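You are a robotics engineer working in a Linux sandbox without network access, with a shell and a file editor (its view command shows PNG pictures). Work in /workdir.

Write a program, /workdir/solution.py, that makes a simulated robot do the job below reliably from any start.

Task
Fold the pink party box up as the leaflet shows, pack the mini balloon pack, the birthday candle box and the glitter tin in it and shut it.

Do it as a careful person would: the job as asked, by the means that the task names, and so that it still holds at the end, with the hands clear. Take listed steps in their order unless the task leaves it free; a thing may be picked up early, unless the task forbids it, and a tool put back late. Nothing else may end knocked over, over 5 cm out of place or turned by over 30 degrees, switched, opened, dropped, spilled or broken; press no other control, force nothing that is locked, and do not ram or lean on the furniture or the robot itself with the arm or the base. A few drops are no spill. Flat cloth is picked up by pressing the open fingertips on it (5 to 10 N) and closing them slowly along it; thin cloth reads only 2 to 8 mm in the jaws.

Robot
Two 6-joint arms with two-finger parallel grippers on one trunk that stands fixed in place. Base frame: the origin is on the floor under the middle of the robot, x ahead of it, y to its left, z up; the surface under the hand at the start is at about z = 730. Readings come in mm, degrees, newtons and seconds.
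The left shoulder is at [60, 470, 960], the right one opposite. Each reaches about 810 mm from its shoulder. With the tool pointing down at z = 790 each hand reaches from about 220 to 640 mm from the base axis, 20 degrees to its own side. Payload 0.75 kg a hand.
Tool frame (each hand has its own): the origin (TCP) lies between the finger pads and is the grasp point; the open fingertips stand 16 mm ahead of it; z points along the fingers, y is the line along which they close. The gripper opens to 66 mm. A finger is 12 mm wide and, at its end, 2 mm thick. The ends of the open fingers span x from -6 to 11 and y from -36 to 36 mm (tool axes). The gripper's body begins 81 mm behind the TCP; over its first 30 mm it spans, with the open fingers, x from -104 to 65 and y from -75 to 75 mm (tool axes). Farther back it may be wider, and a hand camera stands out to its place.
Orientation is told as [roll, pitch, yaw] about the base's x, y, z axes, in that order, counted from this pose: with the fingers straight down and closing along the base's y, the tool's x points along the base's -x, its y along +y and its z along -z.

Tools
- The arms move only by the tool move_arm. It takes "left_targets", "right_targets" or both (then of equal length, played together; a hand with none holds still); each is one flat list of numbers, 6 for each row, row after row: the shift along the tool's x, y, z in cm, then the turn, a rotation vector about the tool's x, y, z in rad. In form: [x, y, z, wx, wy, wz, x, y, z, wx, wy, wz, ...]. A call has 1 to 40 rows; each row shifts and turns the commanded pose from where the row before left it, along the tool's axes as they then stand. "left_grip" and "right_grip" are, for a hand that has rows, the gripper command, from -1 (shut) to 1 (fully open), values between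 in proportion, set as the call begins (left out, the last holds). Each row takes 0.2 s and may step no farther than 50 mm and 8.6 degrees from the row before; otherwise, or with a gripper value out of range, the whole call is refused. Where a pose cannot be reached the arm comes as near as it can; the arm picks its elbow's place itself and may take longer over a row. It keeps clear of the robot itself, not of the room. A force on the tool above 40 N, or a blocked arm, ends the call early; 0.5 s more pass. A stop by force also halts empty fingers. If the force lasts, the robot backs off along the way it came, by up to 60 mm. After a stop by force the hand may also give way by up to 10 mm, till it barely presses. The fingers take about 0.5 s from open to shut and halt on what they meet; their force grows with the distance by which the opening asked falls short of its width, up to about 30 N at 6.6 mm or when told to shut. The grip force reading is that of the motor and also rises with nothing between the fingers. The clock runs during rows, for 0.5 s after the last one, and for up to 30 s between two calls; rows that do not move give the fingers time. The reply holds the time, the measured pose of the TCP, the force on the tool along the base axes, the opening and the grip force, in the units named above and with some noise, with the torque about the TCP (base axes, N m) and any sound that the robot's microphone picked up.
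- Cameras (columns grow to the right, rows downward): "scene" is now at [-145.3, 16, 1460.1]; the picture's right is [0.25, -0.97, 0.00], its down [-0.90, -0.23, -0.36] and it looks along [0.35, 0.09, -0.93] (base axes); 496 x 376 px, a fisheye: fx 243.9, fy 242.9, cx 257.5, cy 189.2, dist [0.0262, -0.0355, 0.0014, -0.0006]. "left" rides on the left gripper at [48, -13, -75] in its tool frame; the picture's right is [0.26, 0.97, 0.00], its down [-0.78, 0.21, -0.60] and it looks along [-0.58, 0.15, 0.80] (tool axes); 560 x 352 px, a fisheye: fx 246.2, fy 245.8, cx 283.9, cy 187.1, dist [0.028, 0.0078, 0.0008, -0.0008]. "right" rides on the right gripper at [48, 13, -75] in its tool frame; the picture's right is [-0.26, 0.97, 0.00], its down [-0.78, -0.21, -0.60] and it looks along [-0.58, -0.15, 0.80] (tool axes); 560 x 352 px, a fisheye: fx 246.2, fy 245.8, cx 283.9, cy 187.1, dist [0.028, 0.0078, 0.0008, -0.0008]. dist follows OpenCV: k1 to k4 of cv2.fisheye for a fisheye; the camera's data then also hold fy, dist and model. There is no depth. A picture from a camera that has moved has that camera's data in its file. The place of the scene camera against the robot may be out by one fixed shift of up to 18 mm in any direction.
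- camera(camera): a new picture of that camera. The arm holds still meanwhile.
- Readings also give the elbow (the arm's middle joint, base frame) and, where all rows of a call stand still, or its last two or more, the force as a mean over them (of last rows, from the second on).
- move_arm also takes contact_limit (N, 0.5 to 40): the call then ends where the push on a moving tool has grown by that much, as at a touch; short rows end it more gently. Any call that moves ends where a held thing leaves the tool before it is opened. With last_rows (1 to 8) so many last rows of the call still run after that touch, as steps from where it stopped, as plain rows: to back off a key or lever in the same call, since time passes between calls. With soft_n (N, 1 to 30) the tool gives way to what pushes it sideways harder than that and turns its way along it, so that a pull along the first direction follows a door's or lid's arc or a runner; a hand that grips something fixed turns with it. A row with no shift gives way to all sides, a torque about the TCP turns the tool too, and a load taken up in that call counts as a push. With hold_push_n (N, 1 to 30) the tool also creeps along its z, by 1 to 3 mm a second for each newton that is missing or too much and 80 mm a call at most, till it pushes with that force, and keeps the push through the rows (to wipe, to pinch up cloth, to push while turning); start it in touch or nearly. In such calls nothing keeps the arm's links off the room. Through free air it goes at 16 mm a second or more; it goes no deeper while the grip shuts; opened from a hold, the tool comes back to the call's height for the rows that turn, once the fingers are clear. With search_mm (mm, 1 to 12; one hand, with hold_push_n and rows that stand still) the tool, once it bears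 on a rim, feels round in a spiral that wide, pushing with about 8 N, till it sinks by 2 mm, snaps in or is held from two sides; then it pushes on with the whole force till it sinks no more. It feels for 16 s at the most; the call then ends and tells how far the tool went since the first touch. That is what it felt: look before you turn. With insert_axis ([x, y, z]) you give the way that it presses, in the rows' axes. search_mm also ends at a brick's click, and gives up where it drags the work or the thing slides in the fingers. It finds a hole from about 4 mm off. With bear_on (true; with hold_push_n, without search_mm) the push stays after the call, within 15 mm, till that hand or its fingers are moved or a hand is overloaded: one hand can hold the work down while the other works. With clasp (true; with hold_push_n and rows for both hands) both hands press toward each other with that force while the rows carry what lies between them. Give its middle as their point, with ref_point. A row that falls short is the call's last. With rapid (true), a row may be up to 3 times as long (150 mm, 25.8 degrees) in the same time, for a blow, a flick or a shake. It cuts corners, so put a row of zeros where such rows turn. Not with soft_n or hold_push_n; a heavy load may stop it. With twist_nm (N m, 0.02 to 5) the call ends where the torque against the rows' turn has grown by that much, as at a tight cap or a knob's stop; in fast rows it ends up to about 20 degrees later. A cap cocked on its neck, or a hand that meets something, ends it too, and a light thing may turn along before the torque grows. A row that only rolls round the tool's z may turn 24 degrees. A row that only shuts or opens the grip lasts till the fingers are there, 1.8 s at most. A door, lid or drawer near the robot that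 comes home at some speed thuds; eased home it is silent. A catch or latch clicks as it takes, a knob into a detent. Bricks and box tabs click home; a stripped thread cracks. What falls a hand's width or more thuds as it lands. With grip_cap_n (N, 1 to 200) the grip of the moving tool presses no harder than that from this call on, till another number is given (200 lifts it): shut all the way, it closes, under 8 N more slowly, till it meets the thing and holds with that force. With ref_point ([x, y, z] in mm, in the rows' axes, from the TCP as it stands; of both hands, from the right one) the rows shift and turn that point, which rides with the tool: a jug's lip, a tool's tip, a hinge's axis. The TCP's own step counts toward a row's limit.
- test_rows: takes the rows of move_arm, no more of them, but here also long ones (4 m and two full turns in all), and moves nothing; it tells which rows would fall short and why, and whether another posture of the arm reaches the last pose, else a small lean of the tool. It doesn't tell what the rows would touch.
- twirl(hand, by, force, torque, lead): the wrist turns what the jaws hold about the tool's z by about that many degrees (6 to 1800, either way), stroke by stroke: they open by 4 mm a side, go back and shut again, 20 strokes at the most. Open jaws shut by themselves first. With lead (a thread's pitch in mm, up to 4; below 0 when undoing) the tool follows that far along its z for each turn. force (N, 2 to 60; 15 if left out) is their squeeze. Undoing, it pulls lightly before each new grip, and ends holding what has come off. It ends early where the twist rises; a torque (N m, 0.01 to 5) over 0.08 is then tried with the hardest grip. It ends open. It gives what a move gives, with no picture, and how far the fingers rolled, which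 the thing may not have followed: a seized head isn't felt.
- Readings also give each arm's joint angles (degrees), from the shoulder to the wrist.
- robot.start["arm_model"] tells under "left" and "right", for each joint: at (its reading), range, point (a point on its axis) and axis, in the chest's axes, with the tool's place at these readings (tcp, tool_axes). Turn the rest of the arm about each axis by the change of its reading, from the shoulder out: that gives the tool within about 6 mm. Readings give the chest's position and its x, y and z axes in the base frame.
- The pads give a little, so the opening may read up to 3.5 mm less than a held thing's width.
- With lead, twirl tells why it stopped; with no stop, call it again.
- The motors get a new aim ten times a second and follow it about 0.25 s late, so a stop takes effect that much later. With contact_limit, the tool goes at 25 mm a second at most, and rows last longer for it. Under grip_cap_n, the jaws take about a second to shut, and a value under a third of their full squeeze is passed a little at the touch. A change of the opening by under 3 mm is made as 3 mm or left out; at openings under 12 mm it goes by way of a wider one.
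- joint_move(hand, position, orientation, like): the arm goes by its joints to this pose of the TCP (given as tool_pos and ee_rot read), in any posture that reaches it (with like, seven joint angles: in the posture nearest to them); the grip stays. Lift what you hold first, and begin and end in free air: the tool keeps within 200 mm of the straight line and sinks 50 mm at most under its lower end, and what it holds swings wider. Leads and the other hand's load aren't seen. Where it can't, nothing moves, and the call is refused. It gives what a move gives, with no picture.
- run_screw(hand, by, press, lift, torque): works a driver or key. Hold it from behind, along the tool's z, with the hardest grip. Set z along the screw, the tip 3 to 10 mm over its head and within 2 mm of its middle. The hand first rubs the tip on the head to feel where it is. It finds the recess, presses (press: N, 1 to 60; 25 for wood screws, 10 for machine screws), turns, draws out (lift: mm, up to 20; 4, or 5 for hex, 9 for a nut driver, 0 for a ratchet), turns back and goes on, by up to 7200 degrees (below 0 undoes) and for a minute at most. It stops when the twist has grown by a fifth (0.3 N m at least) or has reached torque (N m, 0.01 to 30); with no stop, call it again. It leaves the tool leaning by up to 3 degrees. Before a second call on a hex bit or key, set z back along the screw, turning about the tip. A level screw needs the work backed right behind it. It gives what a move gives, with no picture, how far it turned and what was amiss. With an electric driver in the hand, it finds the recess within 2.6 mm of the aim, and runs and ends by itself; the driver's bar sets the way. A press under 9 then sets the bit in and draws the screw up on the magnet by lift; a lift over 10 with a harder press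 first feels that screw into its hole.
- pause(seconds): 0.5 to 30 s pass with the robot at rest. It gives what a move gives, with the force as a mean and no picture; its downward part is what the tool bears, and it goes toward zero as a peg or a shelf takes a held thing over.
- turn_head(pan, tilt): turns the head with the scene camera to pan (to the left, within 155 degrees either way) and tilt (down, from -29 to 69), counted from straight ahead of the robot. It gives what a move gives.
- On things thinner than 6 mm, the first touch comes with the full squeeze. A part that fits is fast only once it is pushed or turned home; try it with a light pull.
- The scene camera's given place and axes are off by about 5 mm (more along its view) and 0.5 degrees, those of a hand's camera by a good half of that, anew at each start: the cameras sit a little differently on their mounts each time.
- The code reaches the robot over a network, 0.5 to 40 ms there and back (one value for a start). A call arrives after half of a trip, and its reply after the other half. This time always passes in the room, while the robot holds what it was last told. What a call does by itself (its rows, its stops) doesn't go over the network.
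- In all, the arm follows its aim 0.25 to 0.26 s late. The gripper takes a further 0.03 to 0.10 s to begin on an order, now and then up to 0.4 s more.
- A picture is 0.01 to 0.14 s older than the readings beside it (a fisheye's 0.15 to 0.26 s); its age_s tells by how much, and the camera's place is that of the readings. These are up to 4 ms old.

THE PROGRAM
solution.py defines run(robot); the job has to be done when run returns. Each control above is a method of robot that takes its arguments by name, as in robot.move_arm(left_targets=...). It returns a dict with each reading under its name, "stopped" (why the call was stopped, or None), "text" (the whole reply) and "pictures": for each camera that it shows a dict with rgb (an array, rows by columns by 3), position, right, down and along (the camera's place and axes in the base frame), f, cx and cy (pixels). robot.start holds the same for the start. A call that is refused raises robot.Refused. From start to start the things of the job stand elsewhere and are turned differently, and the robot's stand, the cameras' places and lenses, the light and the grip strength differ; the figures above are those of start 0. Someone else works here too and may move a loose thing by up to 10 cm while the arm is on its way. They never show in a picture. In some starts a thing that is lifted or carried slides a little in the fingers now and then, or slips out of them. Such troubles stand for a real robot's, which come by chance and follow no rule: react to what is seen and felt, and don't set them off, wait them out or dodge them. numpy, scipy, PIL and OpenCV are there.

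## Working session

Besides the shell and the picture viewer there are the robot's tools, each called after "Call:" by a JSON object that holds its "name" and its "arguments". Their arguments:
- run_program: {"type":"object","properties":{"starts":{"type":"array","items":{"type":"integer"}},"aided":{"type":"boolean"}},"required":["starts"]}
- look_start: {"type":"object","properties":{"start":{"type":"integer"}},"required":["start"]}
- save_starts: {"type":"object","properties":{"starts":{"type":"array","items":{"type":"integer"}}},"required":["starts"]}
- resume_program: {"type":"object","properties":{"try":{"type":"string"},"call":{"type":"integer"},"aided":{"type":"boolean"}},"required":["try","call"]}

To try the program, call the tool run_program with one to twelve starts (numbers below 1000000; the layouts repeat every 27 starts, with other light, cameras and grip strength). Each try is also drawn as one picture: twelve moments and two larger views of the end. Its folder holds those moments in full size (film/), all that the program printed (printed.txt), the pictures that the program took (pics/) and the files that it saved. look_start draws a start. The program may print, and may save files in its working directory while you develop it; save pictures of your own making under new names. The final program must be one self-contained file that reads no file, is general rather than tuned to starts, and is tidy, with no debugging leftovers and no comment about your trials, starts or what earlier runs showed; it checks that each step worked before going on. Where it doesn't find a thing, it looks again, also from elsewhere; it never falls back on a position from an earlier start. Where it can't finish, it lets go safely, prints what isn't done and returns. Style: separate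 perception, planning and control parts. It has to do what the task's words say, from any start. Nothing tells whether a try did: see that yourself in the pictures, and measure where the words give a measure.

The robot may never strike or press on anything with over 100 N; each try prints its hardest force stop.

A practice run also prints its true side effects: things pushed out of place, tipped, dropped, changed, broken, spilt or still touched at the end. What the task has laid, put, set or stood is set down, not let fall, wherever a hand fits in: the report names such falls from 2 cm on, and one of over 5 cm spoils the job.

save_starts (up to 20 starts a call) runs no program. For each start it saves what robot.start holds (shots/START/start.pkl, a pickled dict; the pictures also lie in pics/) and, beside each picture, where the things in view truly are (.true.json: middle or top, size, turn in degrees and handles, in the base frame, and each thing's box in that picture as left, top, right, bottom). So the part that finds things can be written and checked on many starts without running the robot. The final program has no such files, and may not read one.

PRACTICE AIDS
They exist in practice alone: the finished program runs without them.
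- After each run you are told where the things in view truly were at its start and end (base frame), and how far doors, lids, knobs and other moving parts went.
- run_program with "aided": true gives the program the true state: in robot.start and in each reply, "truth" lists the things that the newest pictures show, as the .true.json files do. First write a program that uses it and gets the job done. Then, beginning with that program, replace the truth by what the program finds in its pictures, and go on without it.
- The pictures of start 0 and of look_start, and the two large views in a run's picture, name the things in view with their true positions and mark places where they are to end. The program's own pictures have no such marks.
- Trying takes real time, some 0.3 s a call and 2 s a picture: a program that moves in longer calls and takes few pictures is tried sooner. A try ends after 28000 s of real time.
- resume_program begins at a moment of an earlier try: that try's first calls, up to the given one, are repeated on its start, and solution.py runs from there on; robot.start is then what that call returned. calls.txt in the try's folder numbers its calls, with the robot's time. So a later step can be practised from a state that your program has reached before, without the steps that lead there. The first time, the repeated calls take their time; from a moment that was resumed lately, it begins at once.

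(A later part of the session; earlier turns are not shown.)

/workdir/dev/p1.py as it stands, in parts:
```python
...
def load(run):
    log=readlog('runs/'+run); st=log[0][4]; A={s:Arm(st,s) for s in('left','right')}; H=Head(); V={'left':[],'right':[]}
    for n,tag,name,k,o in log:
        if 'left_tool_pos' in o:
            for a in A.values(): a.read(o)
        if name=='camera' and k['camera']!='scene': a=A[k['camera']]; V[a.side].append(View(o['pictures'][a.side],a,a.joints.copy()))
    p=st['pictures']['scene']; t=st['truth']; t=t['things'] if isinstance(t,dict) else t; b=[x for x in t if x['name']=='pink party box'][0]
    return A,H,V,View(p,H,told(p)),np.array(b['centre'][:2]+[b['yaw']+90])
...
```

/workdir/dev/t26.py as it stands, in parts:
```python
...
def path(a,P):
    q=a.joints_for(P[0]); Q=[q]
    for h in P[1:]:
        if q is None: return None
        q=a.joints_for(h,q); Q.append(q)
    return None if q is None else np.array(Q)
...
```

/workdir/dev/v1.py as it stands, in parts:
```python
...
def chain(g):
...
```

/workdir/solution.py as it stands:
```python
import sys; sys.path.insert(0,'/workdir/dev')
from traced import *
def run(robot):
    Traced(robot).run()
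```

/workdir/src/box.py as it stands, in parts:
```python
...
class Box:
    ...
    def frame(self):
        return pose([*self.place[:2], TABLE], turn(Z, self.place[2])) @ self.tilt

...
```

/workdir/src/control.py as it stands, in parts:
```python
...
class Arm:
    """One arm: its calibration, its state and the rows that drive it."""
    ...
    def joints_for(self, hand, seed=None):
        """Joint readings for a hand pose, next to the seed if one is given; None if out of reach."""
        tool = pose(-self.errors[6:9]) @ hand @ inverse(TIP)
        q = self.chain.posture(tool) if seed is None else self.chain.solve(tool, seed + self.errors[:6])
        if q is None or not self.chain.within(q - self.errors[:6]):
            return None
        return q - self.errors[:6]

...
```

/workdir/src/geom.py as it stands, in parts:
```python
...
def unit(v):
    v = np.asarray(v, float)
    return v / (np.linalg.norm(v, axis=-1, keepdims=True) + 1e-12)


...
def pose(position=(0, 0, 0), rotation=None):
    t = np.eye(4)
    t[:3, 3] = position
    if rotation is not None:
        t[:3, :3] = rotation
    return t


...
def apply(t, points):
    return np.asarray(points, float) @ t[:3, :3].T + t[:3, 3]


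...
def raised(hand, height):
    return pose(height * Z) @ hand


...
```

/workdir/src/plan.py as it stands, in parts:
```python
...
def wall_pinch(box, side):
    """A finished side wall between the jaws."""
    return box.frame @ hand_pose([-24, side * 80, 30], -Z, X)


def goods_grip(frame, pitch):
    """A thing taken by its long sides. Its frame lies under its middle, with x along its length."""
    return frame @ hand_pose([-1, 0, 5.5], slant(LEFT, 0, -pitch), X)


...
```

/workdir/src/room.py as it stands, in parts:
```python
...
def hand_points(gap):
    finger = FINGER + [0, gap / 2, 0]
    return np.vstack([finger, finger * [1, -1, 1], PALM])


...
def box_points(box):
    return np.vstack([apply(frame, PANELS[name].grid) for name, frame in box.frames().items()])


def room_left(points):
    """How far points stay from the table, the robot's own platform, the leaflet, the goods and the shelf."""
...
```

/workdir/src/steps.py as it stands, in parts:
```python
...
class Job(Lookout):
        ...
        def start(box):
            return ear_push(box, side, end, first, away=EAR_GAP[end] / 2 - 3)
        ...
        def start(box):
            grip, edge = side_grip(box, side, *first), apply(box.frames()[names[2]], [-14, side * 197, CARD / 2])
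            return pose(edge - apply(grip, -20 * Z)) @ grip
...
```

```bash
cd /workdir && sed -n "/== pack\['glitter/,/== fold_lid/p" runs/087_start61/trace.txt | cut -c1-200 | head -60; echo; sed -n "/== pack\['balloon/,/SURVEY/p" runs/087_start64/trace.txt | cut -c1-170; echo;  sed -n "/== fold_wing\[-1/,/SURVEY/p" runs/087_start72/trace.txt | cut -c1-190
```

```text
381 623s == pack['glitter tin']
382 623s LOCATE glitter tin [367.3 -158.1 739.0 34.3] true[366 -158 739 62]
383 626s swing<pick_up:391<pack r [-170 -226 84] e[2 -1 -1] g65.9 F[10 1 -4] 
384 627s pick_up:392<pack 
385 627s LOCATE glitter tin [364.7 -157.5 739.0 0.4] true[366 -158 739 62]
386 629s glide<pick_up:399<pack r [-171 -219 46] e[0 1 1] g65.9 F[2 0 4] 
387 630s glide<pick_up:399<pack r [-174 -223 33] e[0 0 -2] g65.9 F[0 1 4] 
388 631s lower<pick_up:400<pack r [-175 -225 14] e[-1 -1 -1] g65.9 F[-2 0 4] 
389 634s pick_up:401<pack r [-174 -225 13] e[-0 -2 -2] g42.1 F[-2 1 4] 
390 637s pick_up:402<pack r [-173 -227 92] e[1 -4 -3] g0.0 F[-1 -1 -0]  STOP stopped in row 4 (right hand): the held thing left the tool; the commanded pose 
391 638s pick_up:402<pack r [-174 -224 93] e[-0 -0 -1] g0.0 F[9 1 -5] 
391 638s CLEAR the glitter tin is not in the hand
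392 638s back_out:537<clear_hands l [181 209 282] e[0 0 0] g46.4 F[-0 0 0] 
393 640s back_out:538<clear_hands l [181 209 282] e[0 -0 -0] g62.4 F[0 -0 0] 
394 640s back_out:537<clear_hands r [-175 -223 94] e[-1 0 -0] g0.0 F[7 1 -4] 
395 642s back_out:538<clear_hands r [-175 -223 94] e[-1 1 -0] g16.0 F[6 0 -3] 
396 643s park<clear_hands:530 
397 643s park<clear_hands:530 l [179 210 280] e[-0 0 0] g62.4 F[3 -3 5] 
398 644s park<clear_hands:530 
399 651s park<clear_hands:530 r [-194 -196 271] e[-1 -1 0] g16.0 F[-2 -1 -6] 
400 652s find_box 
401 652s SURVEY [340 126 42] true[341 124 43] 
401 652s == pack_goods
402 654s park<pack_goods:435 l [178 212 279] e[-1 1 -1] g62.4 F[0 1 1] 
402 654s == pack['glitter tin']
403 654s LOCATE glitter tin [349.5 -139.5 739.0 -13.7] true[348 -140 739 66]
404 656s swing<pick_up:391<pack r [-171 -202 85] e[0 -1 -0] g65.8 F[2 1 3] 
405 657s pick_up:392<pack 
406 657s LOCATE glitter tin [346.3 -139.4 739.0 5.8] true[348 -140 739 66]
407 658s glide<pick_up:399<pack r [-172 -204 45] e[-0 -1 -0] g65.8 F[1 -2 4] 
408 659s glide<pick_up:399<pack r [-173 -197 35] e[0 1 0] g65.8 F[1 -2 3] 
409 660s lower<pick_up:400<pack r [-175 -197 15] e[-2 2 -0] g65.8 F[-5 -1 4] 
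410 663s pick_up:401<pack r [-176 -196 13] e[-2 3 -2] g41.9 F[-4 -0 2] 
411 664s pick_up:402<pack r [-174 -198 94] e[-0 1 -1] g41.9 F[-0 -2 -6] 
412 673s swing<approach:34<pack r [4 1 95] e[0 -0 -1] g41.8 F[-14 -5 2] 
415 674s LOOK approach:35<pack moved[-0.3 -0.4 -0.0][-0.0 -0.0 0.1] err[-0.1 1.7 0.4][0.1 0.1 -0.1] liw=100(96)
416 676s glide<pack:419<pack_goods r [-0 6 69] e[-2 -0 -6] g41.8 F[9 5 1] 
417 677s glide<pack:419<pack_goods r [4 1 68] e[0 -1 2] g41.8 F[-6 -2 2] 
418 678s lower<pack:420<pack_goods r [6 1 46] e[2 -0 5] g41.8 F[3 2 3] 
419 679s lower<pack:420<pack_goods r [4 1 39] e[0 -1 2] g41.8 F[-16 -6 4] 
420 680s pack:421<pack_goods r [5 -0 39] e[1 -2 2] g52.6 F[-12 -6 3] 
421 682s pack:423<pack_goods r [6 1 130] e[2 -1 4] g52.6 F[6 4 2] 
422 683s pack:424<pack_goods 
424 690s park<pack_goods:439 r [-193 -194 271] e[-0 0 0] g52.6 F[12 2 3] 
424 690s == fold_lid_flaps

316 523s == pack['balloon pack']
317 523s LOCATE balloon pack [512.3 -168.2 739.0 24.0] true[513 -169 739 18]
318 530s swing<pick_up:391<pack r [-69 -334 84] e[0 -2 -1] g65.9 F[1 1 4] 
319 531s pick_up:392<pack 
320 531s LOCATE balloon pack [514.4 -170.4 739.0 17.8] true[513 -169 739 18]
321 532s glide<pick_up:399<pack r [-68 -340 44] e[-0 -1 -1] g65.9 F[2 -1 3] 
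322 534s glide<pick_up:399<pack r [-69 -335 34] e[0 0 -0] g65.9 F[-0 -2 3] 
323 535s lower<pick_up:400<pack r [-72 -334 12] e[-2 1 -3] g65.9 F[-9 1 4] 
324 537s pick_up:401<pack r [-70 -334 12] e[-1 1 -2] g54.6 F[-3 -0 3] 
325 538s pick_up:402<pack r [-69 -334 93] e[0 1 -1] g54.6 F[-1 -0 -5] 
326 543s swing<approach:34<pack r [5 -6 93] e[1 -4 -3] g53.8 F[-20 -9 -0] 
329 544s LOOK approach:35<pack moved[1.4 0.1 0.0][0.0 -0.0 -0.1] err[0.9 -2.4 0.3][0.1 0.0 0.1] 
330 545s glide<pack:419<pack_goods r [3 1 72] e[0 -1 -3] g53.8 F[-2 0 2] 
331 546s glide<pack:419<pack_goods r [5 -3 64] e[-0 -0 -2] g53.8 F[6 3 2] 
331 546s CLEAR the right arm does not reach [342. 124. 739.]
332 547s back_out:537<clear_hands l [182 210 278] e[-0 0 -1] g30.4 F[4 -6 3] 
333 548s back_out:538<clear_hands l [181 211 279] e[-2 1 -1] g46.4 F[1 -4 1] 
334 549s back_out:537<clear_hands r [4 -4 64] e[1 -1 -1] g53.8 F[14 6 -4] 
335 551s back_out:538<clear_hands r [-6 -3 100] e[2 0 -1] g65.9 F[22 9 -2] 
336 552s park<clear_hands:530 l [183 208 282] e[-1 1 1] g46.4 F[-4 4 -3] 
337 559s park<clear_hands:530 r [-189 -196 270] e[1 -1 -0] g65.9 F[12 1 3] 
338 560s find_box 
339 560s SURVEY [339 121 43] true[337 122 43] 
340 561s == pack['balloon pack']
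341 561s LOCATE balloon pack [342.4 126.8 739.0 42.0] true[342 125 733 43]
342 569s swing<pick_up:391<pack r [8 -3 83] e[2 -3 -2] g65.9 F[-18 -8 1] 
343 570s pick_up:392<pack 
344 570s LOCATE balloon pack [344.0 123.6 730.0 43.0] true[342 125 733 43]
345 572s glide<pick_up:399<pack r [8 -7 35] e[3 1 2] g65.9 F[-1 -0 2] 
346 573s glide<pick_up:399<pack r [4 -5 23] e[-2 -1 -3] g65.9 F[-17 -9 3] 
347 574s lower<pick_up:400<pack r [4 -5 7] e[-1 -1 1] g65.9 F[-6 -5 4] 
348 576s pick_up:401<pack r [5 -5 7] e[-0 -0 1] g54.6 F[-0 -1 3] 
349 578s pick_up:402<pack r [3 -4 82] e[-2 -0 -4] g54.6 F[-0 0 -5] 
350 579s swing<approach:34<pack r [7 -3 94] e[1 -0 -2] g53.8 F[1 0 -6] 
353 580s LOOK approach:35<pack moved[-0.6 -0.2 0.0][0.0 -0.0 -0.3] err[0.8 -2.9 0.4][0.0 0.1 0.1] liw=100(95)
354 581s glide<pack:419<pack_goods r [7 -7 75] e[1 -1 -0] g53.8 F[-1 -1 3] 
355 582s glide<pack:419<pack_goods r [5 -3 66] e[-0 -0 -0] g53.8 F[3 1 4] 
356 584s lower<pack:420<pack_goods r [5 -3 9] e[-0 -0 -0] g53.8 F[-18 -9 4] 
357 585s pack:421<pack_goods r [6 -2 10] e[2 1 1] g64.7 F[-10 -5 3] 
358 587s pack:423<pack_goods r [5 -3 125] e[-0 -0 -1] g64.7 F[0 -1 -6] 
359 588s pack:424<pack_goods 
360 588s == pack['candle box']
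361 588s LOCATE candle box [352.4 -208.4 739.0 -168.0] true[348 -210 739 11]
362 591s swing<pick_up:391<pack r [-215 -252 84] e[-2 1 -1] g64.7 F[7 1 -5] 
363 592s pick_up:392<pack 
364 592s LOCATE candle box [360.8 -182.9 739.0 14.2] true[360 -182 739 15]
365 593s swing<pick_up:391<pack r [-193 -240 85] e[-3 -0 -1] g64.7 F[-8 -1 1] 
366 594s pick_up:392<pack 
367 594s LOCATE candle box [360.9 -183.0 739.0 14.4] true[360 -182 739 15]
368 596s glide<pick_up:399<pack r [-187 -244 46] e[0 -1 0] g62.0 F[1 -1 4] 
369 597s glide<pick_up:399<pack r [-191 -240 35] e[-1 -0 -0] g62.0 F[1 -2 3] 
370 598s lower<pick_up:400<pack r [-192 -239 15] e[-2 0 -0] g62.0 F[-4 -1 4] 
371 601s pick_up:401<pack r [-191 -239 15] e[-1 1 -1] g39.0 F[-3 -1 3] 
372 602s pick_up:402<pack r [-190 -239 95] e[-0 1 -0] g39.0 F[-1 0 -5] 
373 605s swing<approach:34<pack r [4 0 95] e[-1 3 -1] g38.2 F[-20 -9 0] 
376 606s LOOK approach:35<pack moved[0.0 0.0 0.0][0.0 -0.0 -0.0] err[0.9 -2.9 0.4][0.0 0.1 0.1] liw=100(95)
377 608s glide<pack:419<pack_goods r [3 1 70] e[0 -2 -5] g38.2 F[-14 -7 2] 
378 609s glide<pack:419<pack_goods r [4 -3 59] e[-1 0 -7] g38.2 F[-2 -1 -1] 
379 610s lower<pack:420<pack_goods r [6 -2 30] e[1 1 5] g38.2 F[-2 -0 4] 
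380 611s lower<pack:420<pack_goods r [7 -2 28] e[2 1 7] g38.2 F[-14 -6 6] 
381 612s pack:421<pack_goods r [6 -2 25] e[1 0 3] g49.1 F[-10 -4 4] 
382 614s pack:423<pack_goods r [8 -2 136] e[3 1 10] g49.1 F[-2 -1 -4] 
383 616s pack:424<pack_goods 
384 616s == pack['glitter tin']
385 616s LOCATE glitter tin None
386 623s find<pick_up:388<pack r [-248 -145 192] e[1 -0 -0] g65.9 F[10 3 -1] 
388 624s find<pick_up:388<pack 
389 624s LOCATE glitter tin [435.5 -190.9 739.0 11.9] true[431 -189 739 14]
390 627s swing<pick_up:391<pack r [-141 -300 86] e[-1 -3 1] g65.9 F[-11 4 2] 
391 628s pick_up:392<pack 
392 628s LOCATE glitter tin [432.2 -190.4 739.0 -11.9] true[431 -189 739 14]
393 629s glide<pick_up:399<pack r [-139 -293 45] e[0 -0 -0] g65.9 F[1 -1 4] 
394 630s glide<pick_up:399<pack r [-142 -294 34] e[-0 1 -1] g65.9 F[1 1 1] 
395 632s lower<pick_up:400<pack r [-144 -294 15] e[-2 1 -0] g65.9 F[-4 2 3] 
396 634s pick_up:401<pack r [-145 -294 13] e[-3 1 -2] g42.1 F[-7 2 3] 
397 636s pick_up:402<pack r [-141 -296 95] e[0 -1 0] g42.1 F[-0 1 -5] 
398 645s swing<approach:34<pack r [-14 -20 148] e[-19 -17 52] g41.7 F[-19 -9 -2] 
399 646s swing<approach:34<pack r [8 -5 95] e[3 -2 -0] g41.7 F[-22 -9 1] 
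402 647s LOOK approach:35<pack moved[-0.1 -0.2 0.0][0.0 -0.0 0.1] err[0.8 -3.0 0.4][0.0 0.1 0.2] liw=101(95)
403 649s glide<pack:419<pack_goods r [3 1 72] e[-0 -1 -2] g41.7 F[4 2 3] 
404 650s glide<pack:419<pack_goods r [2 -5 62] e[-3 -2 -4] g41.7 F[-21 -9 2] 
405 651s lower<pack:420<pack_goods r [6 -4 43] e[1 -0 2] g41.7 F[3 1 3] 
406 652s pack:421<pack_goods r [5 -4 44] e[1 -1 2] g52.6 F[-10 -4 0] 
407 654s pack:423<pack_goods r [6 -4 128] e[1 -1 2] g52.6 F[0 1 -6] 
408 655s pack:424<pack_goods 
410 662s park<pack_goods:439 r [-188 -194 270] e[1 0 -0] g52.6 F[12 2 1] 
410 662s == fold_lid_flaps
411 668s swing<approach:34<shift_box l [-26 80 90] e[-3 3 0] g36.3 F[-1 -1 3] 
414 669s LOOK approach:35<shift_box moved[0.2 -0.8 0.0][-0.0 0.0 0.0] err[1.0 -3.8 0.3][0.1 0.1 0.1] liw=101(95)
415 671s shift_box:262<move_box l [-26 79 29] e[-3 3 -1] g36.3 F[-1 -2 3] 
416 672s pinch:41<shift_box l [-26 77 29] e[-3 3 -1] g8.6 F[-1 -1 5] lwt=85
417 675s tow:255<shift_box l [-24 79 28] e[-2 -1 -0] g8.6 F[-6 5 1]  box[314 106 0 1]
418 676s let_go<move_box:431<fold_lid_flaps l [-23 78 87] e[0 -1 -3] g30.4 F[-1 -1 -5] 
419 680s swing<approach:34<hold_ridge l [-11 107 100] e[-2 -1 -1] g50.3 F[7 -4 -5] 
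422 681s LOOK approach:35<hold_ridge moved[1.9 -1.3 0.0][-0.0 0.0 0.1] err[2.6 -2.1 0.3][0.1 0.0 -0.1] liw=102(95)
423 683s press<hold_ridge:294<fold_lid_flaps l [-9 74 70] e[-2 -0 -0] g50.3 F[1 -2 3] 
424 684s press<hold_ridge:294<fold_lid_flaps l [-7 76 62] e[1 -1 2] g50.7 F[-1 -0 8] 
425 684s press<hold_ridge:294<fold_lid_flaps l [-7 77 62] e[1 -1 2] g50.7 F[2 -1 15] 
426 685s press<hold_ridge:294<fold_lid_flaps l [-7 77 62] e[1 0 -0] g50.3 F[-1 -1 16] 
427 690s swing<approach:34<bend_flap r [54 -105 197] e[0 -0 -1] g29.6 F[2 2 4] 
430 691s LOOK approach:35<bend_flap moved[0.5 1.6 -0.0][-0.0 0.0 0.8] err[3.1 -0.3 -0.6][0.6 0.0 0.6] liw=102(95)
431 692s bend_flap:448<fold_lid_flaps r [55 -49 184] e[-0 0 1] g29.6 F[-6 -8 2] 
432 694s pinch:41<bend_flap r [55 -49 184] e[0 1 1] g2.0 F[-6 -7 3] 
433 699s bend_flap:450<fold_lid_flaps r [23 -49 158] e[-3 2 2] g2.0 F[-6 -8 6] lid=4 tf=85
434 701s bend_flap:451<fold_lid_flaps r [35 -49 176] e[0 1 0] g2.0 F[-1 -0 -0] tf=44
435 703s let_go<bend_flap:452<fold_lid_flaps r [26 -92 184] e[1 0 -1] g19.9 F[6 7 -6] 
437 704s bend_flap:453<fold_lid_flaps 
438 704s LOOK bend_flap:453<fold_lid_flaps moved[0.5 -0.1 -0.0][-0.0 0.0 0.2] err[2.1 -0.9 -0.2][0.2 -0.1 0.1] tf=43(43) lfe=85(89) lwt=88(84) liw=102(95)
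438 704s == fold_wing[-1, 32, 70]
439 710s swing<approach:34<bend_flap r [53 -131 170] e[1 0 -0] g30.0 F[-10 -8 -0] 
442 711s LOOK approach:35<bend_flap moved[0.5 0.8 -0.0][-0.0 0.0 0.1] err[2.6 -0.1 -0.3][0.4 -0.1 0.1] lfe=85(89) lwt=88(84) liw=102(95)
443 712s bend_flap:448<fold_wing r [55 -102 124] e[2 -1 1] g30.0 F[-7 -10 2] 
444 714s pinch:41<bend_flap r [55 -101 124] e[2 0 1] g2.0 F[-8 -10 2] lid=1
445 720s bend_flap:450<fold_wing r [27 -81 123] e[1 -0 0] g2.0 F[-4 -12 2] rlwg=75 box[317 106 1 0]
446 722s bend_flap:451<fold_wing r [37 -95 123] e[1 0 0] g2.0 F[5 7 -4] rlwg=37
447 724s let_go<bend_flap:452<fold_wing r [20 -114 161] e[0 1 1] g19.9 F[7 9 -2] bw=90
449 725s bend_flap:453<fold_wing 
450 725s LOOK bend_flap:453<fold_wing moved[1.2 -1.6 -0.0][-0.0 0.0 -0.3] err[2.2 -1.7 -0.3][0.3 -0.1 -0.8] lfe=84(89) lwt=88(84) liw=102(95) rlwg=36(37)
451 730s swing<crimp_flap:460<fold_wing r [58 -146 119] e[1 -1 2] g37.8 F[-7 -5 4] 
452 734s crimp_flap:461<fold_wing r [42 -59 100] e[-0 0 -0] g37.8 F[-7 -8 3] rlwg=118
453 735s crimp_flap:464<fold_wing r [45 -54 100] e[5 -3 -1] g20.3 F[-6 -9 4] rlwg=142
454 736s crimp_flap:464<fold_wing r [49 -51 100] e[4 -4 0] g12.5 F[-7 -10 4] rlwg=159
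455 744s crimp_flap:465<fold_wing 
456 745s crimp_flap:466<fold_wing r [45 -55 101] e[-1 0 -0] g40.6 F[8 8 -6] rlwg=126
457 747s crimp_flap:468<fold_wing r [38 -124 117] e[1 0 1] g40.6 F[6 6 -7] rlwg=94
459 748s crimp_flap:469<fold_wing 
460 748s LOOK crimp_flap:469<fold_wing moved[1.2 2.0 0.0][-0.0 0.0 1.1] err[2.6 -0.1 -1.2][1.0 0.3 0.2] lfe=84(89) lwt=88(84) liw=102(95) rlwg=95(94)
461 750s release<fold_lid_flaps:486 l [-6 131 133] e[-1 -0 -2] g50.3 F[5 -4 -4] 
462 752s swing<approach:34<hold_ridge r [-7 -109 101] e[1 0 -1] g50.3 F[-0 -0 -6] 
465 753s LOOK approach:35<hold_ridge moved[0.1 0.4 0.0][0.0 0.0 -0.1] err[2.5 -0.4 0.5][0.0 0.1 -0.1] lwt=89(84) liw=102(95)
466 755s press<hold_ridge:294<fold_lid_flaps r [-9 -79 71] e[0 -2 -1] g50.3 F[-2 0 4] 
467 756s press<hold_ridge:294<fold_lid_flaps r [-9 -78 63] e[-1 2 3] g50.7 F[0 -0 6] 
468 757s press<hold_ridge:294<fold_lid_flaps r [-8 -78 63] e[-0 3 3] g50.7 F[-1 -0 17] 
469 758s press<hold_ridge:294<fold_lid_flaps r [-8 -78 62] e[-0 1 -0] g50.3 F[-3 -3 16] 
469 758s == fold_wing[1, 26, 66]
470 759s swing<approach:34<bend_flap l [52 127 169] e[-1 -0 -0] g30.4 F[-6 4 -1] 
473 760s LOOK approach:35<bend_flap moved[0.5 -2.8 0.0][0.0 0.0 -0.5] err[2.6 -3.3 -1.5][-1.2 0.1 -0.6] 
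474 762s bend_flap:448<fold_wing l [55 98 119] e[0 -1 -1] g30.4 F[-5 3 2] 
475 764s pinch:41<bend_flap l [55 98 120] e[1 -1 -1] g2.0 F[-5 4 2] 
476 770s bend_flap:450<fold_wing l [30 78 120] e[1 0 -1] g2.0 F[-4 8 2] llwg=73
477 773s bend_flap:451<fold_wing l [39 92 120] e[-1 -1 -0] g2.0 F[-7 4 -0] llwg=35
478 775s let_go<bend_flap:452<fold_wing l [27 109 158] e[-0 -0 -2] g19.9 F[6 -5 -3] 
480 776s bend_flap:453<fold_wing 
481 776s LOOK bend_flap:453<fold_wing moved[-0.7 1.0 0.0][-0.0 0.0 0.2] err[2.4 -2.3 -1.2][-1.0 0.0 -0.6] llwg=35(35)
482 781s swing<crimp_flap:460<fold_wing l [59 138 120] e[-2 -1 2] g37.8 F[2 -1 4] 
483 784s crimp_flap:461<fold_wing l [42 55 100] e[-1 -0 -0] g37.8 F[-6 5 3] llwg=121
484 785s crimp_flap:464<fold_wing l [44 48 100] e[3 1 0] g21.1 F[-5 5 4] llwg=144
485 786s crimp_flap:464<fold_wing l [49 44 100] e[4 1 0] g12.5 F[-5 6 4] llwg=162
486 794s crimp_flap:465<fold_wing 
487 796s crimp_flap:466<fold_wing l [44 49 100] e[-4 -1 -2] g40.2 F[5 -3 -6] llwg=129
488 797s crimp_flap:468<fold_wing l [39 118 121] e[-1 -0 0] g40.2 F[5 -2 -6] llwg=97
490 798s crimp_flap:469<fold_wing 
491 798s LOOK crimp_flap:469<fold_wing moved[0.9 0.5 0.0][-0.0 0.0 0.5] err[2.5 -1.1 -0.5][-0.6 0.2 -0.0] llwg=99(97)
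491 798s == shut_lid
492 807s swing<approach:34<shut_lid l [56 25 280] e[-1 2 60] g35.5 F[-11 9 -5] 
493 808s swing<approach:34<shut_lid l [55 24 221] e[-2 0 -0] g35.5 F[1 0 3] 
496 810s LOOK approach:35<shut_lid moved[0.3 0.9 -0.0][-0.0 0.0 -0.1] err[2.7 -0.0 -0.6][-0.7 0.0 -0.4] lfe=82(89) liw=101(95)
497 811s shut_lid:502 l [52 24 170] e[-1 1 -0] g35.5 F[3 -1 3] 
498 816s shut_lid:505 l [-25 21 69] e[-6 -2 -0] g36.3 F[-2 2 8] lid=78 tf=103
499 817s shut_lid:506 l [-32 23 69] e[-1 1 -2] g50.3 F[4 -8 -6] tf=99 box[320 106 2 -0]
500 818s shut_lid:507 l [-39 23 66] e[1 1 0] g65.9 F[2 -1 -1] 
501 820s shut_lid:508 l [-41 23 51] e[1 1 0] g65.9 F[2 -1 6] lid=91 tf=89
502 821s shut_lid:510 l [-42 24 49] e[-0 1 -2] g65.9 F[2 -2 8] 
503 830s shut_lid:511 
504 832s shut_lid:512 l [-43 23 130] e[-1 0 -1] g65.9 F[1 -1 -6] 
505 834s release<shut_lid:513 r [-7 -130 135] e[1 2 -1] g50.3 F[7 8 -3] 
507 835s shut_lid:515 
509 836s shut_lid:515 
510 836s LOOK shut_lid:515 moved[0.4 -1.4 0.0][0.0 -0.0 -0.4] err[2.6 -1.1 0.3][-0.0 -0.1 -0.3] lid=86(92) tf=83(88) liw=101(95)
510 836s CLEAR None
511 837s back_out:537<clear_hands l [-42 22 132] e[0 -0 1] g65.9 F[2 -3 -4] 
512 838s back_out:538<clear_hands l [-42 21 133] e[0 -0 1] g65.9 F[2 -3 -4] 
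513 839s back_out:537<clear_hands r [-8 -132 134] e[0 -1 -0] g50.3 F[6 7 -4] 
514 840s back_out:538<clear_hands r [-9 -133 134] e[-1 -2 -1] g65.9 F[4 6 -4] 
515 845s park<clear_hands:530 l [20 294 280] e[0 -0 -1] g65.9 F[-0 -1 -5] 
516 849s park<clear_hands:530 r [3 -255 270] e[2 1 -1] g65.9 F[0 -0 -6] 

410 644s == fold_wing[-1, 32, 70]
411 650s swing<approach:34<bend_flap r [52 -129 174] e[-1 2 3] g29.7 F[-7 -8 -0] fw=90
414 651s LOOK approach:35<bend_flap moved[-0.1 0.9 -0.0][-0.0 0.0 0.2] err[4.2 -0.6 0.4][0.0 0.1 0.1] lfe=85(90) lbe=85(90) lwt=89(84) liw=102(95)
415 652s bend_flap:448<fold_wing r [53 -101 126] e[-1 -0 2] g29.7 F[-7 -8 2] 
416 654s pinch:41<bend_flap r [54 -100 125] e[-0 1 2] g1.8 F[-3 -5 3] 
417 660s bend_flap:450<fold_wing r [29 -80 126] e[0 -0 3] g1.8 F[-3 -12 3] rlwg=74
418 662s bend_flap:451<fold_wing r [40 -95 126] e[0 0 3] g1.8 F[5 10 -2] rlwg=36
419 664s let_go<bend_flap:452<fold_wing r [21 -114 162] e[-3 -0 1] g19.8 F[6 9 -3] 
421 665s bend_flap:453<fold_wing 
422 665s LOOK bend_flap:453<fold_wing moved[0.1 -0.0 -0.0][-0.0 -0.0 -0.6] err[4.9 -0.1 0.0][0.2 0.0 -0.2] lfe=85(90) lwt=89(84) liw=102(95) rlwg=33(36)
423 670s swing<crimp_flap:460<fold_wing r [58 -141 121] e[-3 1 4] g37.8 F[-5 -3 5] 
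424 673s crimp_flap:461<fold_wing r [41 -57 106] e[-3 -1 3] g37.8 F[-6 -9 4] lid=-1 rlwg=118
425 675s crimp_flap:464<fold_wing r [45 -51 104] e[2 -3 2] g20.9 F[-4 -9 4] lid=3 rlwg=143
426 676s crimp_flap:464<fold_wing r [50 -47 104] e[3 -4 3] g11.7 F[-5 -10 5] rlwg=163
427 684s crimp_flap:465<fold_wing 
428 685s crimp_flap:466<fold_wing r [41 -51 104] e[-6 0 1] g39.8 F[6 8 -7] rlwg=126
429 686s crimp_flap:468<fold_wing r [36 -119 120] e[-3 1 0] g39.8 F[5 6 -7] rlwg=97
431 688s crimp_flap:469<fold_wing 
432 688s LOOK crimp_flap:469<fold_wing moved[-0.4 0.0 -0.0][-0.0 -0.0 0.6] err[4.5 0.1 0.1][0.2 0.3 0.6] lfe=85(89) lbe=85(89) lwt=89(84) liw=102(95) rlwg=80(97)
432 688s CLEAR the right lid wing stands at only 80 degrees
433 689s back_out:537<clear_hands l [-6 85 62] e[-2 1 -2] g50.4 F[5 -4 -7] 
434 690s back_out:538<clear_hands l [-8 126 123] e[-2 -0 -3] g66.0 F[5 -3 -4] 
435 691s back_out:537<clear_hands r [33 -119 123] e[-2 -0 1] g39.8 F[5 5 -6] 
436 693s back_out:538<clear_hands r [33 -119 124] e[-2 -0 2] g55.9 F[6 6 -7] 
437 697s park<clear_hands:530 l [20 294 280] e[1 -0 -1] g66.0 F[-1 -1 -5] 
438 704s park<clear_hands:530 r [19 -255 272] e[-0 1 2] g55.9 F[2 0 -5] 
439 705s find_box 
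441 708s swing l [-67 42 238] e[2 -1 -2] g66.0 F[2 -1 4] 
442 710s survey 
444 713s swing l [22 291 281] e[3 -2 1] g66.0 F[-1 -1 -5] 
445 716s swing r [-53 -47 249] e[-3 3 3] g65.8 F[-2 -12 -2] 
446 716s survey 
448 719s swing r [18 -257 273] e[-2 -0 3] g65.8 F[6 9 1] 
448 719s SURVEY [316 106 -0] true[311 106 -0] tf=46(42) llwg=-5(-0) rlwg=98(97)
```

```bash
cd /workdir && cat dev/dry2.py dev/build.py dev/edit.py dev/pics.py | head -150; ls runs | tail -5; du -sh runs; df -h /workdir | tail -1
```

```text
from dry import *
import control,room
orig=room.free_way
def fw(arm,other,box,end,gap,margin=24.):
    t=time.time(); way=orig(arm,other,box,end,gap); T=cKDTree(box_points(box)); N=cKDTree(arm_points(other,other.aim,other.gap))
    Q=[q for a,b in zip([arm.aim]+way,way) for q in np.linspace(a,b,int(np.abs(b-a).max()/2)+3)]
    C=np.array([[T.query(P)[0].min(),room_left(P),N.query(P)[0].min()] for P in(arm_points(arm,q,gap) for q in Q)])
    lo=C.min(0); e=np.minimum(C[0],C[-1]); fr=inspect.currentframe()
    while not fr.f_code.co_filename.endswith(('steps.py','dry.py')) or fr.f_code.co_name in('approach',): fr=fr.f_back
    if (lo<np.minimum(e-3,[21,17,34])).any() or time.time()-t>6: sys.stderr.write('   %s %s n%d lo%s ends%s %.1fs\n'%(fr.f_code.co_name,arm.side,len(way),lo,e,time.time()-t))
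    return way
control.free_way=fw
for n in map(int,sys.argv[1:]):
    g=Dry(n); t0=time.time(); p=g.box.place
    try:
        import io,contextlib
        with contextlib.redirect_stdout(io.StringIO()): g.run()
    except Trouble as e:
        import traceback; print('   ',[x.name for x in traceback.extract_tb(e.__traceback__)][2:],e)
    print(n,p,' '.join('%s/%s %.0f'%(*k,v) for k,v in g.worst.items() if v<12 and k[1]!='arms'),'%.0fs'%(time.time()-t0),flush=True)
"""build.py : src/*.py -> final/solution.py"""
import re,os
head='''"""Folds the party box as its leaflet shows, packs the three goods in it and shuts it.

The parts, in this order: geometry and models of the arm and the box; perception (the box and the goods in the
pictures); planning (free ways and hand poses); control (from hand poses to the robot's rows); the job's steps.
"""

'''
parts=[re.sub(r'(?m)^from \w+ import \*\n','',open('/workdir/src/%s.py'%n).read()).strip('\n') for n in 'geom kinematics box sight room plan control watch steps'.split()]
os.makedirs('/workdir/final',exist_ok=True); open('/workdir/final/solution.py','w').write(head+'\n\n\n'.join(parts)+'\n')
def sub(path,*pairs):
    path='/workdir/'+path; s=open(path).read()
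    for a,b in pairs:
        assert s.count(a)==1,(s.count(a),a)
        s=s.replace(a,b)
    open(path,'w').write(s)
def between(path,a,b,new):
    path='/workdir/'+path; s=open(path).read(); i=s.index(a); j=s.index(b,i) if b else len(s)
    open(path,'w').write(s[:i]+new+s[j:])
"""pics.py RUN call call ... : pictures of the log with the estimated box drawn -> v/a.png"""
import sys,glob; sys.path[:0]=['/workdir/dev','/workdir/src']
from base import readlog
import cv2,numpy as np
run=glob.glob('/workdir/runs/%s*'%sys.argv[1])[0]; L=readlog(run); base=int(open(run+'/trace.txt').readline().split()[0]); ims=[]
P={n+base:(k['camera'],o['pictures'][k['camera']]['rgb']) for n,tag,name,k,o in L if name=='camera'}
for c in map(int,sys.argv[2:]):
    n=min(P,key=lambda k:abs(k-c)); cam,im=P[n]; im=im[...,::-1]
    im=cv2.resize(im[80:256,110:390],None,fx=2,fy=2,interpolation=cv2.INTER_CUBIC) if cam=='scene' else im.copy()
    cv2.putText(im,'%d %s'%(n,cam),(5,20),0,.6,(255,255,255),2); ims.append(im)
if len(ims)%2 and len(ims)>1: ims.append(0*ims[0])
cv2.imwrite('/workdir/v/a.png',np.vstack([np.hstack(ims[i:i+2]) for i in range(0,len(ims),2)]))
087_start61
087_start62
087_start64
087_start69
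087_start72
3.8G	runs
/dev/vda        252G  5.6G   76G   7% /
```

```bash
cd /workdir && cat dev/dry.py | head -60; cat > /tmp/pk.py <<'E'
import sys; sys.path[:0]=['/workdir/dev','/workdir/src']
from steps import *
import pickle
np.set_printoptions(suppress=True,linewidth=200,precision=0)
st=pickle.load(open('/workdir/shots/0/start.pkl','rb')); R=Arm(st,'right'); L=Arm(st,'left')
print(R.chain.limits.T)
A={n:90. for n in CREASES if 'lid' not in n and 'tuck' not in n}; A['left wall top']=A['right wall top']=83; A['left inner wall']=A['right inner wall']=97
for place in [(338,120,43),(338,110,43),(322,114,43),(322,114,50),(315,112,55),(310,110,55),(300,110,55)]:
    b=Box(*place,A); P=box_points(b); low=P[P[:,2]<745]
    print(place,'ymin %.0f xmin %.0f'%(low[:,1].min(),low[:,0].min()),'L',L.joints_for(wall_pinch(b,LEFT)),'room %.0f'%room_left(apply(wall_pinch(b,LEFT),PALM)), 'pinch x %.0f'%wall_pinch(b,LEFT)[0,3])
    for lev in (3,35):
        out=[]
        for p in (18,22,26,30,34,38):
            h=goods_grip(b.frame@pose([5,0,lev]),p); q=R.joints_for(h); q2=R.joints_for(raised(h,90-lev))
            out.append('%d: %s/%s c%.0f'%(p,q is not None and '%.0f,%.0f'%(q[1],q[2]),q2 is not None and '%.0f'%q2[2],cKDTree(P[P[:,2]>740]).query(apply(h,hand_points(60)))[0].min()))
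        print('    ',lev,' | '.join(out))
E
python3 /tmp/pk.py
```

```text
import sys; sys.path[:0]=['/workdir/dev','/workdir/src']
from exp import Fake
from steps import *
import steps,inspect,time
np.set_printoptions(suppress=True,linewidth=200,precision=1)
class Dry(Job):
    def __init__(s,n):
        r=Fake(n); r.Refused=ZeroDivisionError; super().__init__(r); s.G={x['name']:x for x in r.start['truth']}; b=s.G['pink party box']; s.box=Box(*b['centre'][:2],b['yaw']+90); s.worst={}; s.rows=0; s.pics=0; s.calls=0
    def view(s,arm=None): s.pics+=1
    def look(s,*arms,expected=(),lifted=False): s.box=s.box.folded(dict(expected)); s.pics+=1+len(arms)
    def find_box(s): s.pics+=1
    def calibrate(s):
        s.park(s.right,gap=OPENING)
        for arm in(s.left,s.right):
            for h in CALIBRATION_POSES[arm.side]: s.swing(arm,h,gap=OPENING); s.pics+=1
            s.park(arm)
    def locate(s,name,*a,**k):
        x=[x for n,x in s.G.items() if n.endswith(name)][0]; return pose([*x['centre'][:2],x['foot_top_z'][0]],turn(Z,x['yaw']+90))
    def goods(s,P):
        F=[(s.locate(n),GOODS[n]) for n in GOODS]; d=F[0][0][:3,3]-F[1][0][:3,3]; F.append((pose([*F[2][0][:2,3],TABLE],turn(Z,np.degrees(np.arctan2(d[1],d[0])))),(260,130,9)))
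        return min(np.linalg.norm(np.maximum(np.abs(apply(inverse(T),P)-[0,0,z[2]/2])-np.array(z)/2,0),axis=1).min() for T,z in F)
    def check_hold(s,*a): pass
    def check_carried(s,a): pass
    def check_packed(s,*a): pass
    def check_fold(s,*a): pass
    def take(s,o): s.calls+=1; return super().take(dict(o,heard='click'))
    def press(s,a,c,f,point=(0,0,0)): s.move(a,[c]); a.push=-f*Z
    def glide(s,a,t,away=9*Z,**k): s.move(a,[t],**k)
    def clear_hands(s):
        if sys.exc_info()[1]: raise
    def play(s,a,path,gap=None,*x,**k):
        fr=inspect.currentframe()
        while not fr.f_code.co_filename.endswith(('steps.py','dry.py')) or fr.f_code.co_name in('play','approach','pinch','press','glide','tow'): fr=fr.f_back
        w=fr.f_code.co_name; g=a.gap if gap is None else gap; o=s.other(a); T=cKDTree(arm_points(o,o.aim,o.gap)); s.rows+=len(path); B=box_points(s.box)
        for q in list(path)[::2]:
            P=arm_points(a,q,g); x_,y,h=P[:,0],P[:,1],P[:,2]-TABLE
            out=lambda *d:np.linalg.norm(np.maximum(d,0),axis=0).min()
            for n,v in dict(plat=out(x_-177,h-107),stand=out(490+.3*h-x_,350-y,h-230),goods=99 if 'pi' in w or 'pack' in w or s.packed else s.goods(P),blank=99 if s.packed or w in('raise_back_wall',) else s.goods(B)+6,shelf=out(560-x_,y+330),arms=T.query(P)[0].min()-10).items():
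                s.worst[w,n]=min(v,s.worst.get((w,n),999))
        super().play(a,path,gap,*x,**k)
steps.spot_goods=lambda *a:1
if __name__=='__main__':
  for n in map(int,sys.argv[1:]):
    g=Dry(n); t0=time.time(); p=g.box.place
    try:
        import io,contextlib
        with contextlib.redirect_stdout(io.StringIO()): g.run()
    except Trouble as e:
        import traceback; print('   ',[x.name for x in traceback.extract_tb(e.__traceback__)][2:],e)
    print(n,p,' '.join('%s/%s %.0f'%(*k,v) for k,v in g.worst.items() if v<12 and k[1]!='arms'))
[[-175. -104.    2. -175. -105. -175.]
 [ 175.   70.  178.  175.  126.  175.]]
(338, 120, 43) ymin 23 xmin 242 L [ 57.  25. 116.  -0.  39. -80.] room 22 pinch x 266
     3 18: False/32 c12 | 22: 64,45/43 c6 | 26: 61,52/51 c2 | 30: 59,58/57 c3 | 34: 58,63/63 c2 | 38: 57,67/68 c2
     35 18: 65,36/32 c17 | 22: 61,45/43 c25 | 26: 58,53/51 c23 | 30: 56,59/57 c19 | 34: 54,64/63 c15 | 38: 53,68/68 c11
(338, 110, 43) ymin 13 xmin 242 L [ 57.  26. 114.  -0.  40. -80.] room 22 pinch x 266
     3 18: 65,43/40 c12 | 22: 62,51/49 c6 | 26: 59,57/56 c2 | 30: 57,62/62 c3 | 34: 56,67/67 c2 | 38: 55,71/71 c2
     35 18: 62,43/40 c17 | 22: 58,51/49 c25 | 26: 56,57/56 c23 | 30: 54,63/62 c19 | 34: 52,67/67 c15 | 38: 51,72/71 c11
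(322, 114, 43) ymin 17 xmin 226 L [ 59.  24. 117.  -0.  39. -78.] room 12 pinch x 250
     3 18: 64,44/42 c12 | 22: 61,52/50 c6 | 26: 59,58/57 c2 | 30: 57,63/63 c3 | 34: 56,67/68 c2 | 38: 55,71/72 c2
     35 18: 61,44/42 c17 | 22: 58,52/50 c25 | 26: 55,58/57 c23 | 30: 53,64/63 c19 | 34: 52,68/68 c15 | 38: 51,72/72 c11
(322, 114, 50) ymin 20 xmin 224 L [ 61.  25. 115.  -0.  40. -69.] room 11 pinch x 245
     3 18: 63,46/44 c12 | 22: 60,54/52 c6 | 26: 58,60/59 c2 | 30: 56,65/65 c3 | 34: 55,70/70 c2 | 38: 54,74/74 c2
     35 18: 60,46/44 c17 | 22: 57,54/52 c25 | 26: 54,60/59 c23 | 30: 52,66/65 c19 | 34: 51,70/70 c15 | 38: 50,75/74 c11
(315, 112, 55) ymin 21 xmin 216 L [ 62.  26. 114.  -0.  40. -63.] room 11 pinch x 236
     3 18: 61,50/47 c12 | 22: 58,57/55 c6 | 26: 56,63/62 c2 | 30: 55,68/68 c3 | 34: 53,73/73 c2 | 38: 53,76/77 c2
     35 18: 58,50/47 c17 | 22: 55,57/55 c25 | 26: 53,63/62 c23 | 30: 51,69/68 c19 | 34: 49,73/73 c15 | 38: 49,77/77 c11
(310, 110, 55) ymin 19 xmin 211 L [ 63.  25. 114.  -0.  40. -62.] room 11 pinch x 231
     3 18: 60,52/50 c12 | 22: 58,59/57 c6 | 26: 55,64/63 c2 | 30: 54,69/69 c3 | 34: 53,74/74 c2 | 38: 52,78/78 c2
     35 18: 57,52/50 c17 | 22: 54,59/57 c25 | 26: 52,65/63 c23 | 30: 50,70/69 c19 | 34: 49,74/74 c15 | 38: 48,78/78 c11
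(300, 110, 55) ymin 19 xmin 201 L [ 65.  25. 115.  -0.  40. -60.] room 11 pinch x 221
     3 18: 59,54/52 c12 | 22: 57,60/59 c6 | 26: 55,66/65 c2 | 30: 53,71/70 c3 | 34: 52,75/75 c2 | 38: 51,79/79 c2
     35 18: 56,54/52 c17 | 22: 53,61/59 c25 | 26: 51,66/65 c23 | 30: 49,71/70 c19 | 34: 48,76/75 c15 | 38: 47,80/79 c11
```

```bash
cd /workdir && sed -i 's/for place in \[.*\]:/for place in [(334,113,45),(332,112,46),(330,113,48),(334,112,50),(336,111,52),(336,110,56)]:/' /tmp/pk.py && python3 /tmp/pk.py; cat > /tmp/bd.py <<'E'
import json,glob,numpy as np,sys
sys.path[:0]=['/workdir/src']
from geom import *
for n in range(27):
    f=glob.glob('/workdir/shots/%d/pics/*scene*.true.json'%n)[0]; t=json.load(open(f)); t=t['things'] if isinstance(t,dict) else t
    G={x['name']:x for x in t}
    if n==0: print(list(G))
    g=[[x for k,x in G.items() if k.endswith(s)] for s in('balloon pack','candle box','glitter tin')]
    if not all(g): print(n,'missing'); continue
    a,b,c=[np.array(x[0]['centre'][:2]) for x in g]; d=unit(a-b); nn=np.array([-d[1],d[0]])
    C=[c+d*i*130+nn*j*65 for i in(1,-1) for j in(1,-1)]; k=max(C,key=lambda p:p[1])
    if k[1]>-25: print(n,'corner',k.round(),'box',np.round(G['pink party box']['centre'][:2]))
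E
python3 /tmp/bd.py
```

```text
[[-175. -104.    2. -175. -105. -175.]
 [ 175.   70.  178.  175.  126.  175.]]
(334, 113, 45) ymin 17 xmin 238 L [ 58.  25. 114.  -0.  40. -77.] room 17 pinch x 260
     3 18: 65,42/40 c12 | 22: 62,51/49 c6 | 26: 59,57/56 c2 | 30: 57,62/62 c3 | 34: 56,67/67 c2 | 38: 55,71/72 c2
     35 18: 62,43/40 c17 | 22: 58,51/49 c25 | 26: 56,57/56 c23 | 30: 54,63/62 c19 | 34: 52,68/67 c15 | 38: 51,72/72 c11
(332, 112, 46) ymin 16 xmin 235 L [ 59.  26. 114.  -0.  40. -75.] room 14 pinch x 258
     3 18: 64,44/41 c12 | 22: 61,52/50 c6 | 26: 59,58/57 c2 | 30: 57,63/63 c3 | 34: 55,68/68 c2 | 38: 55,72/72 c2
     35 18: 61,44/41 c17 | 22: 58,52/50 c25 | 26: 55,58/57 c23 | 30: 53,64/63 c19 | 34: 52,69/68 c15 | 38: 51,73/72 c11
(330, 113, 48) ymin 18 xmin 233 L [ 59.  26. 114.  -0.  40. -73.] room 12 pinch x 254
     3 18: 64,44/42 c12 | 22: 61,52/50 c6 | 26: 58,59/57 c2 | 30: 57,64/63 c3 | 34: 55,68/68 c2 | 38: 54,72/73 c2
     35 18: 61,44/42 c17 | 22: 57,52/50 c25 | 26: 55,59/57 c23 | 30: 53,64/63 c19 | 34: 51,69/68 c15 | 38: 50,73/73 c11
(334, 112, 50) ymin 18 xmin 236 L [ 59.  26. 113.  -0.  41. -71.] room 13 pinch x 257
     3 18: 64,44/42 c12 | 22: 61,52/51 c6 | 26: 58,59/58 c2 | 30: 56,64/64 c3 | 34: 55,69/69 c2 | 38: 54,73/73 c2
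     35 18: 61,44/42 c17 | 22: 57,52/51 c25 | 26: 55,59/58 c23 | 30: 53,65/64 c19 | 34: 51,69/69 c15 | 38: 50,74/73 c11
(336, 111, 52) ymin 18 xmin 238 L [ 59.  27. 112.  -0.  41. -69.] room 13 pinch x 258
     3 18: 64,45/42 c12 | 22: 60,53/51 c6 | 26: 58,59/58 c2 | 30: 56,65/64 c3 | 34: 55,69/69 c2 | 38: 54,73/74 c2
     35 18: 61,45/42 c17 | 22: 57,53/51 c25 | 26: 55,60/58 c23 | 30: 53,65/64 c19 | 34: 51,70/69 c15 | 38: 50,74/74 c11
(336, 110, 56) ymin 19 xmin 237 L [ 60.  27. 111.  -0.  42. -64.] room 11 pinch x 256
     3 18: 63,46/43 c12 | 22: 60,54/52 c6 | 26: 58,60/59 c2 | 30: 56,66/65 c3 | 34: 54,70/70 c2 | 38: 53,74/75 c2
     35 18: 60,46/43 c17 | 22: 57,54/52 c25 | 26: 54,61/59 c23 | 30: 52,66/65 c19 | 34: 51,71/70 c15 | 38: 49,75/75 c11
['pink party box', 'mini balloon pack', 'pink party box inside', 'birthday candle box', 'glitter tin', 'pink party box back wall', 'pink party box lid', 'pink party box right back ear', 'pink party box left back ear', 'goods board', 'pink party box right outer wall', 'pink party box left outer wall', 'pink party box right lid wing', 'pink party box left lid wing', 'pink party box front wall', 'pink party box right wall top']
0 corner [349. -10.] box [308. 209.]
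1 corner [418. -19.] box [309. 226.]
2 corner [307. -19.] box [350. 254.]
4 corner [465.  37.] box [366. 293.]
5 corner [512.  -9.] box [470. 286.]
7 corner [369. -13.] box [351. 246.]
11 corner [247.   8.] box [335. 290.]
13 corner [498.  -3.] box [399. 285.]
14 corner [621.   2.] box [437. 256.]
15 corner [388. -18.] box [342. 213.]
16 corner [440. -16.] box [321. 210.]
17 corner [345. -17.] box [240. 206.]
19 corner [302.  10.] box [303. 259.]
20 corner [254. -21.] box [380. 270.]
23 corner [373. -23.] box [388. 224.]
26 corner [569. -19.] box [366. 224.]
```

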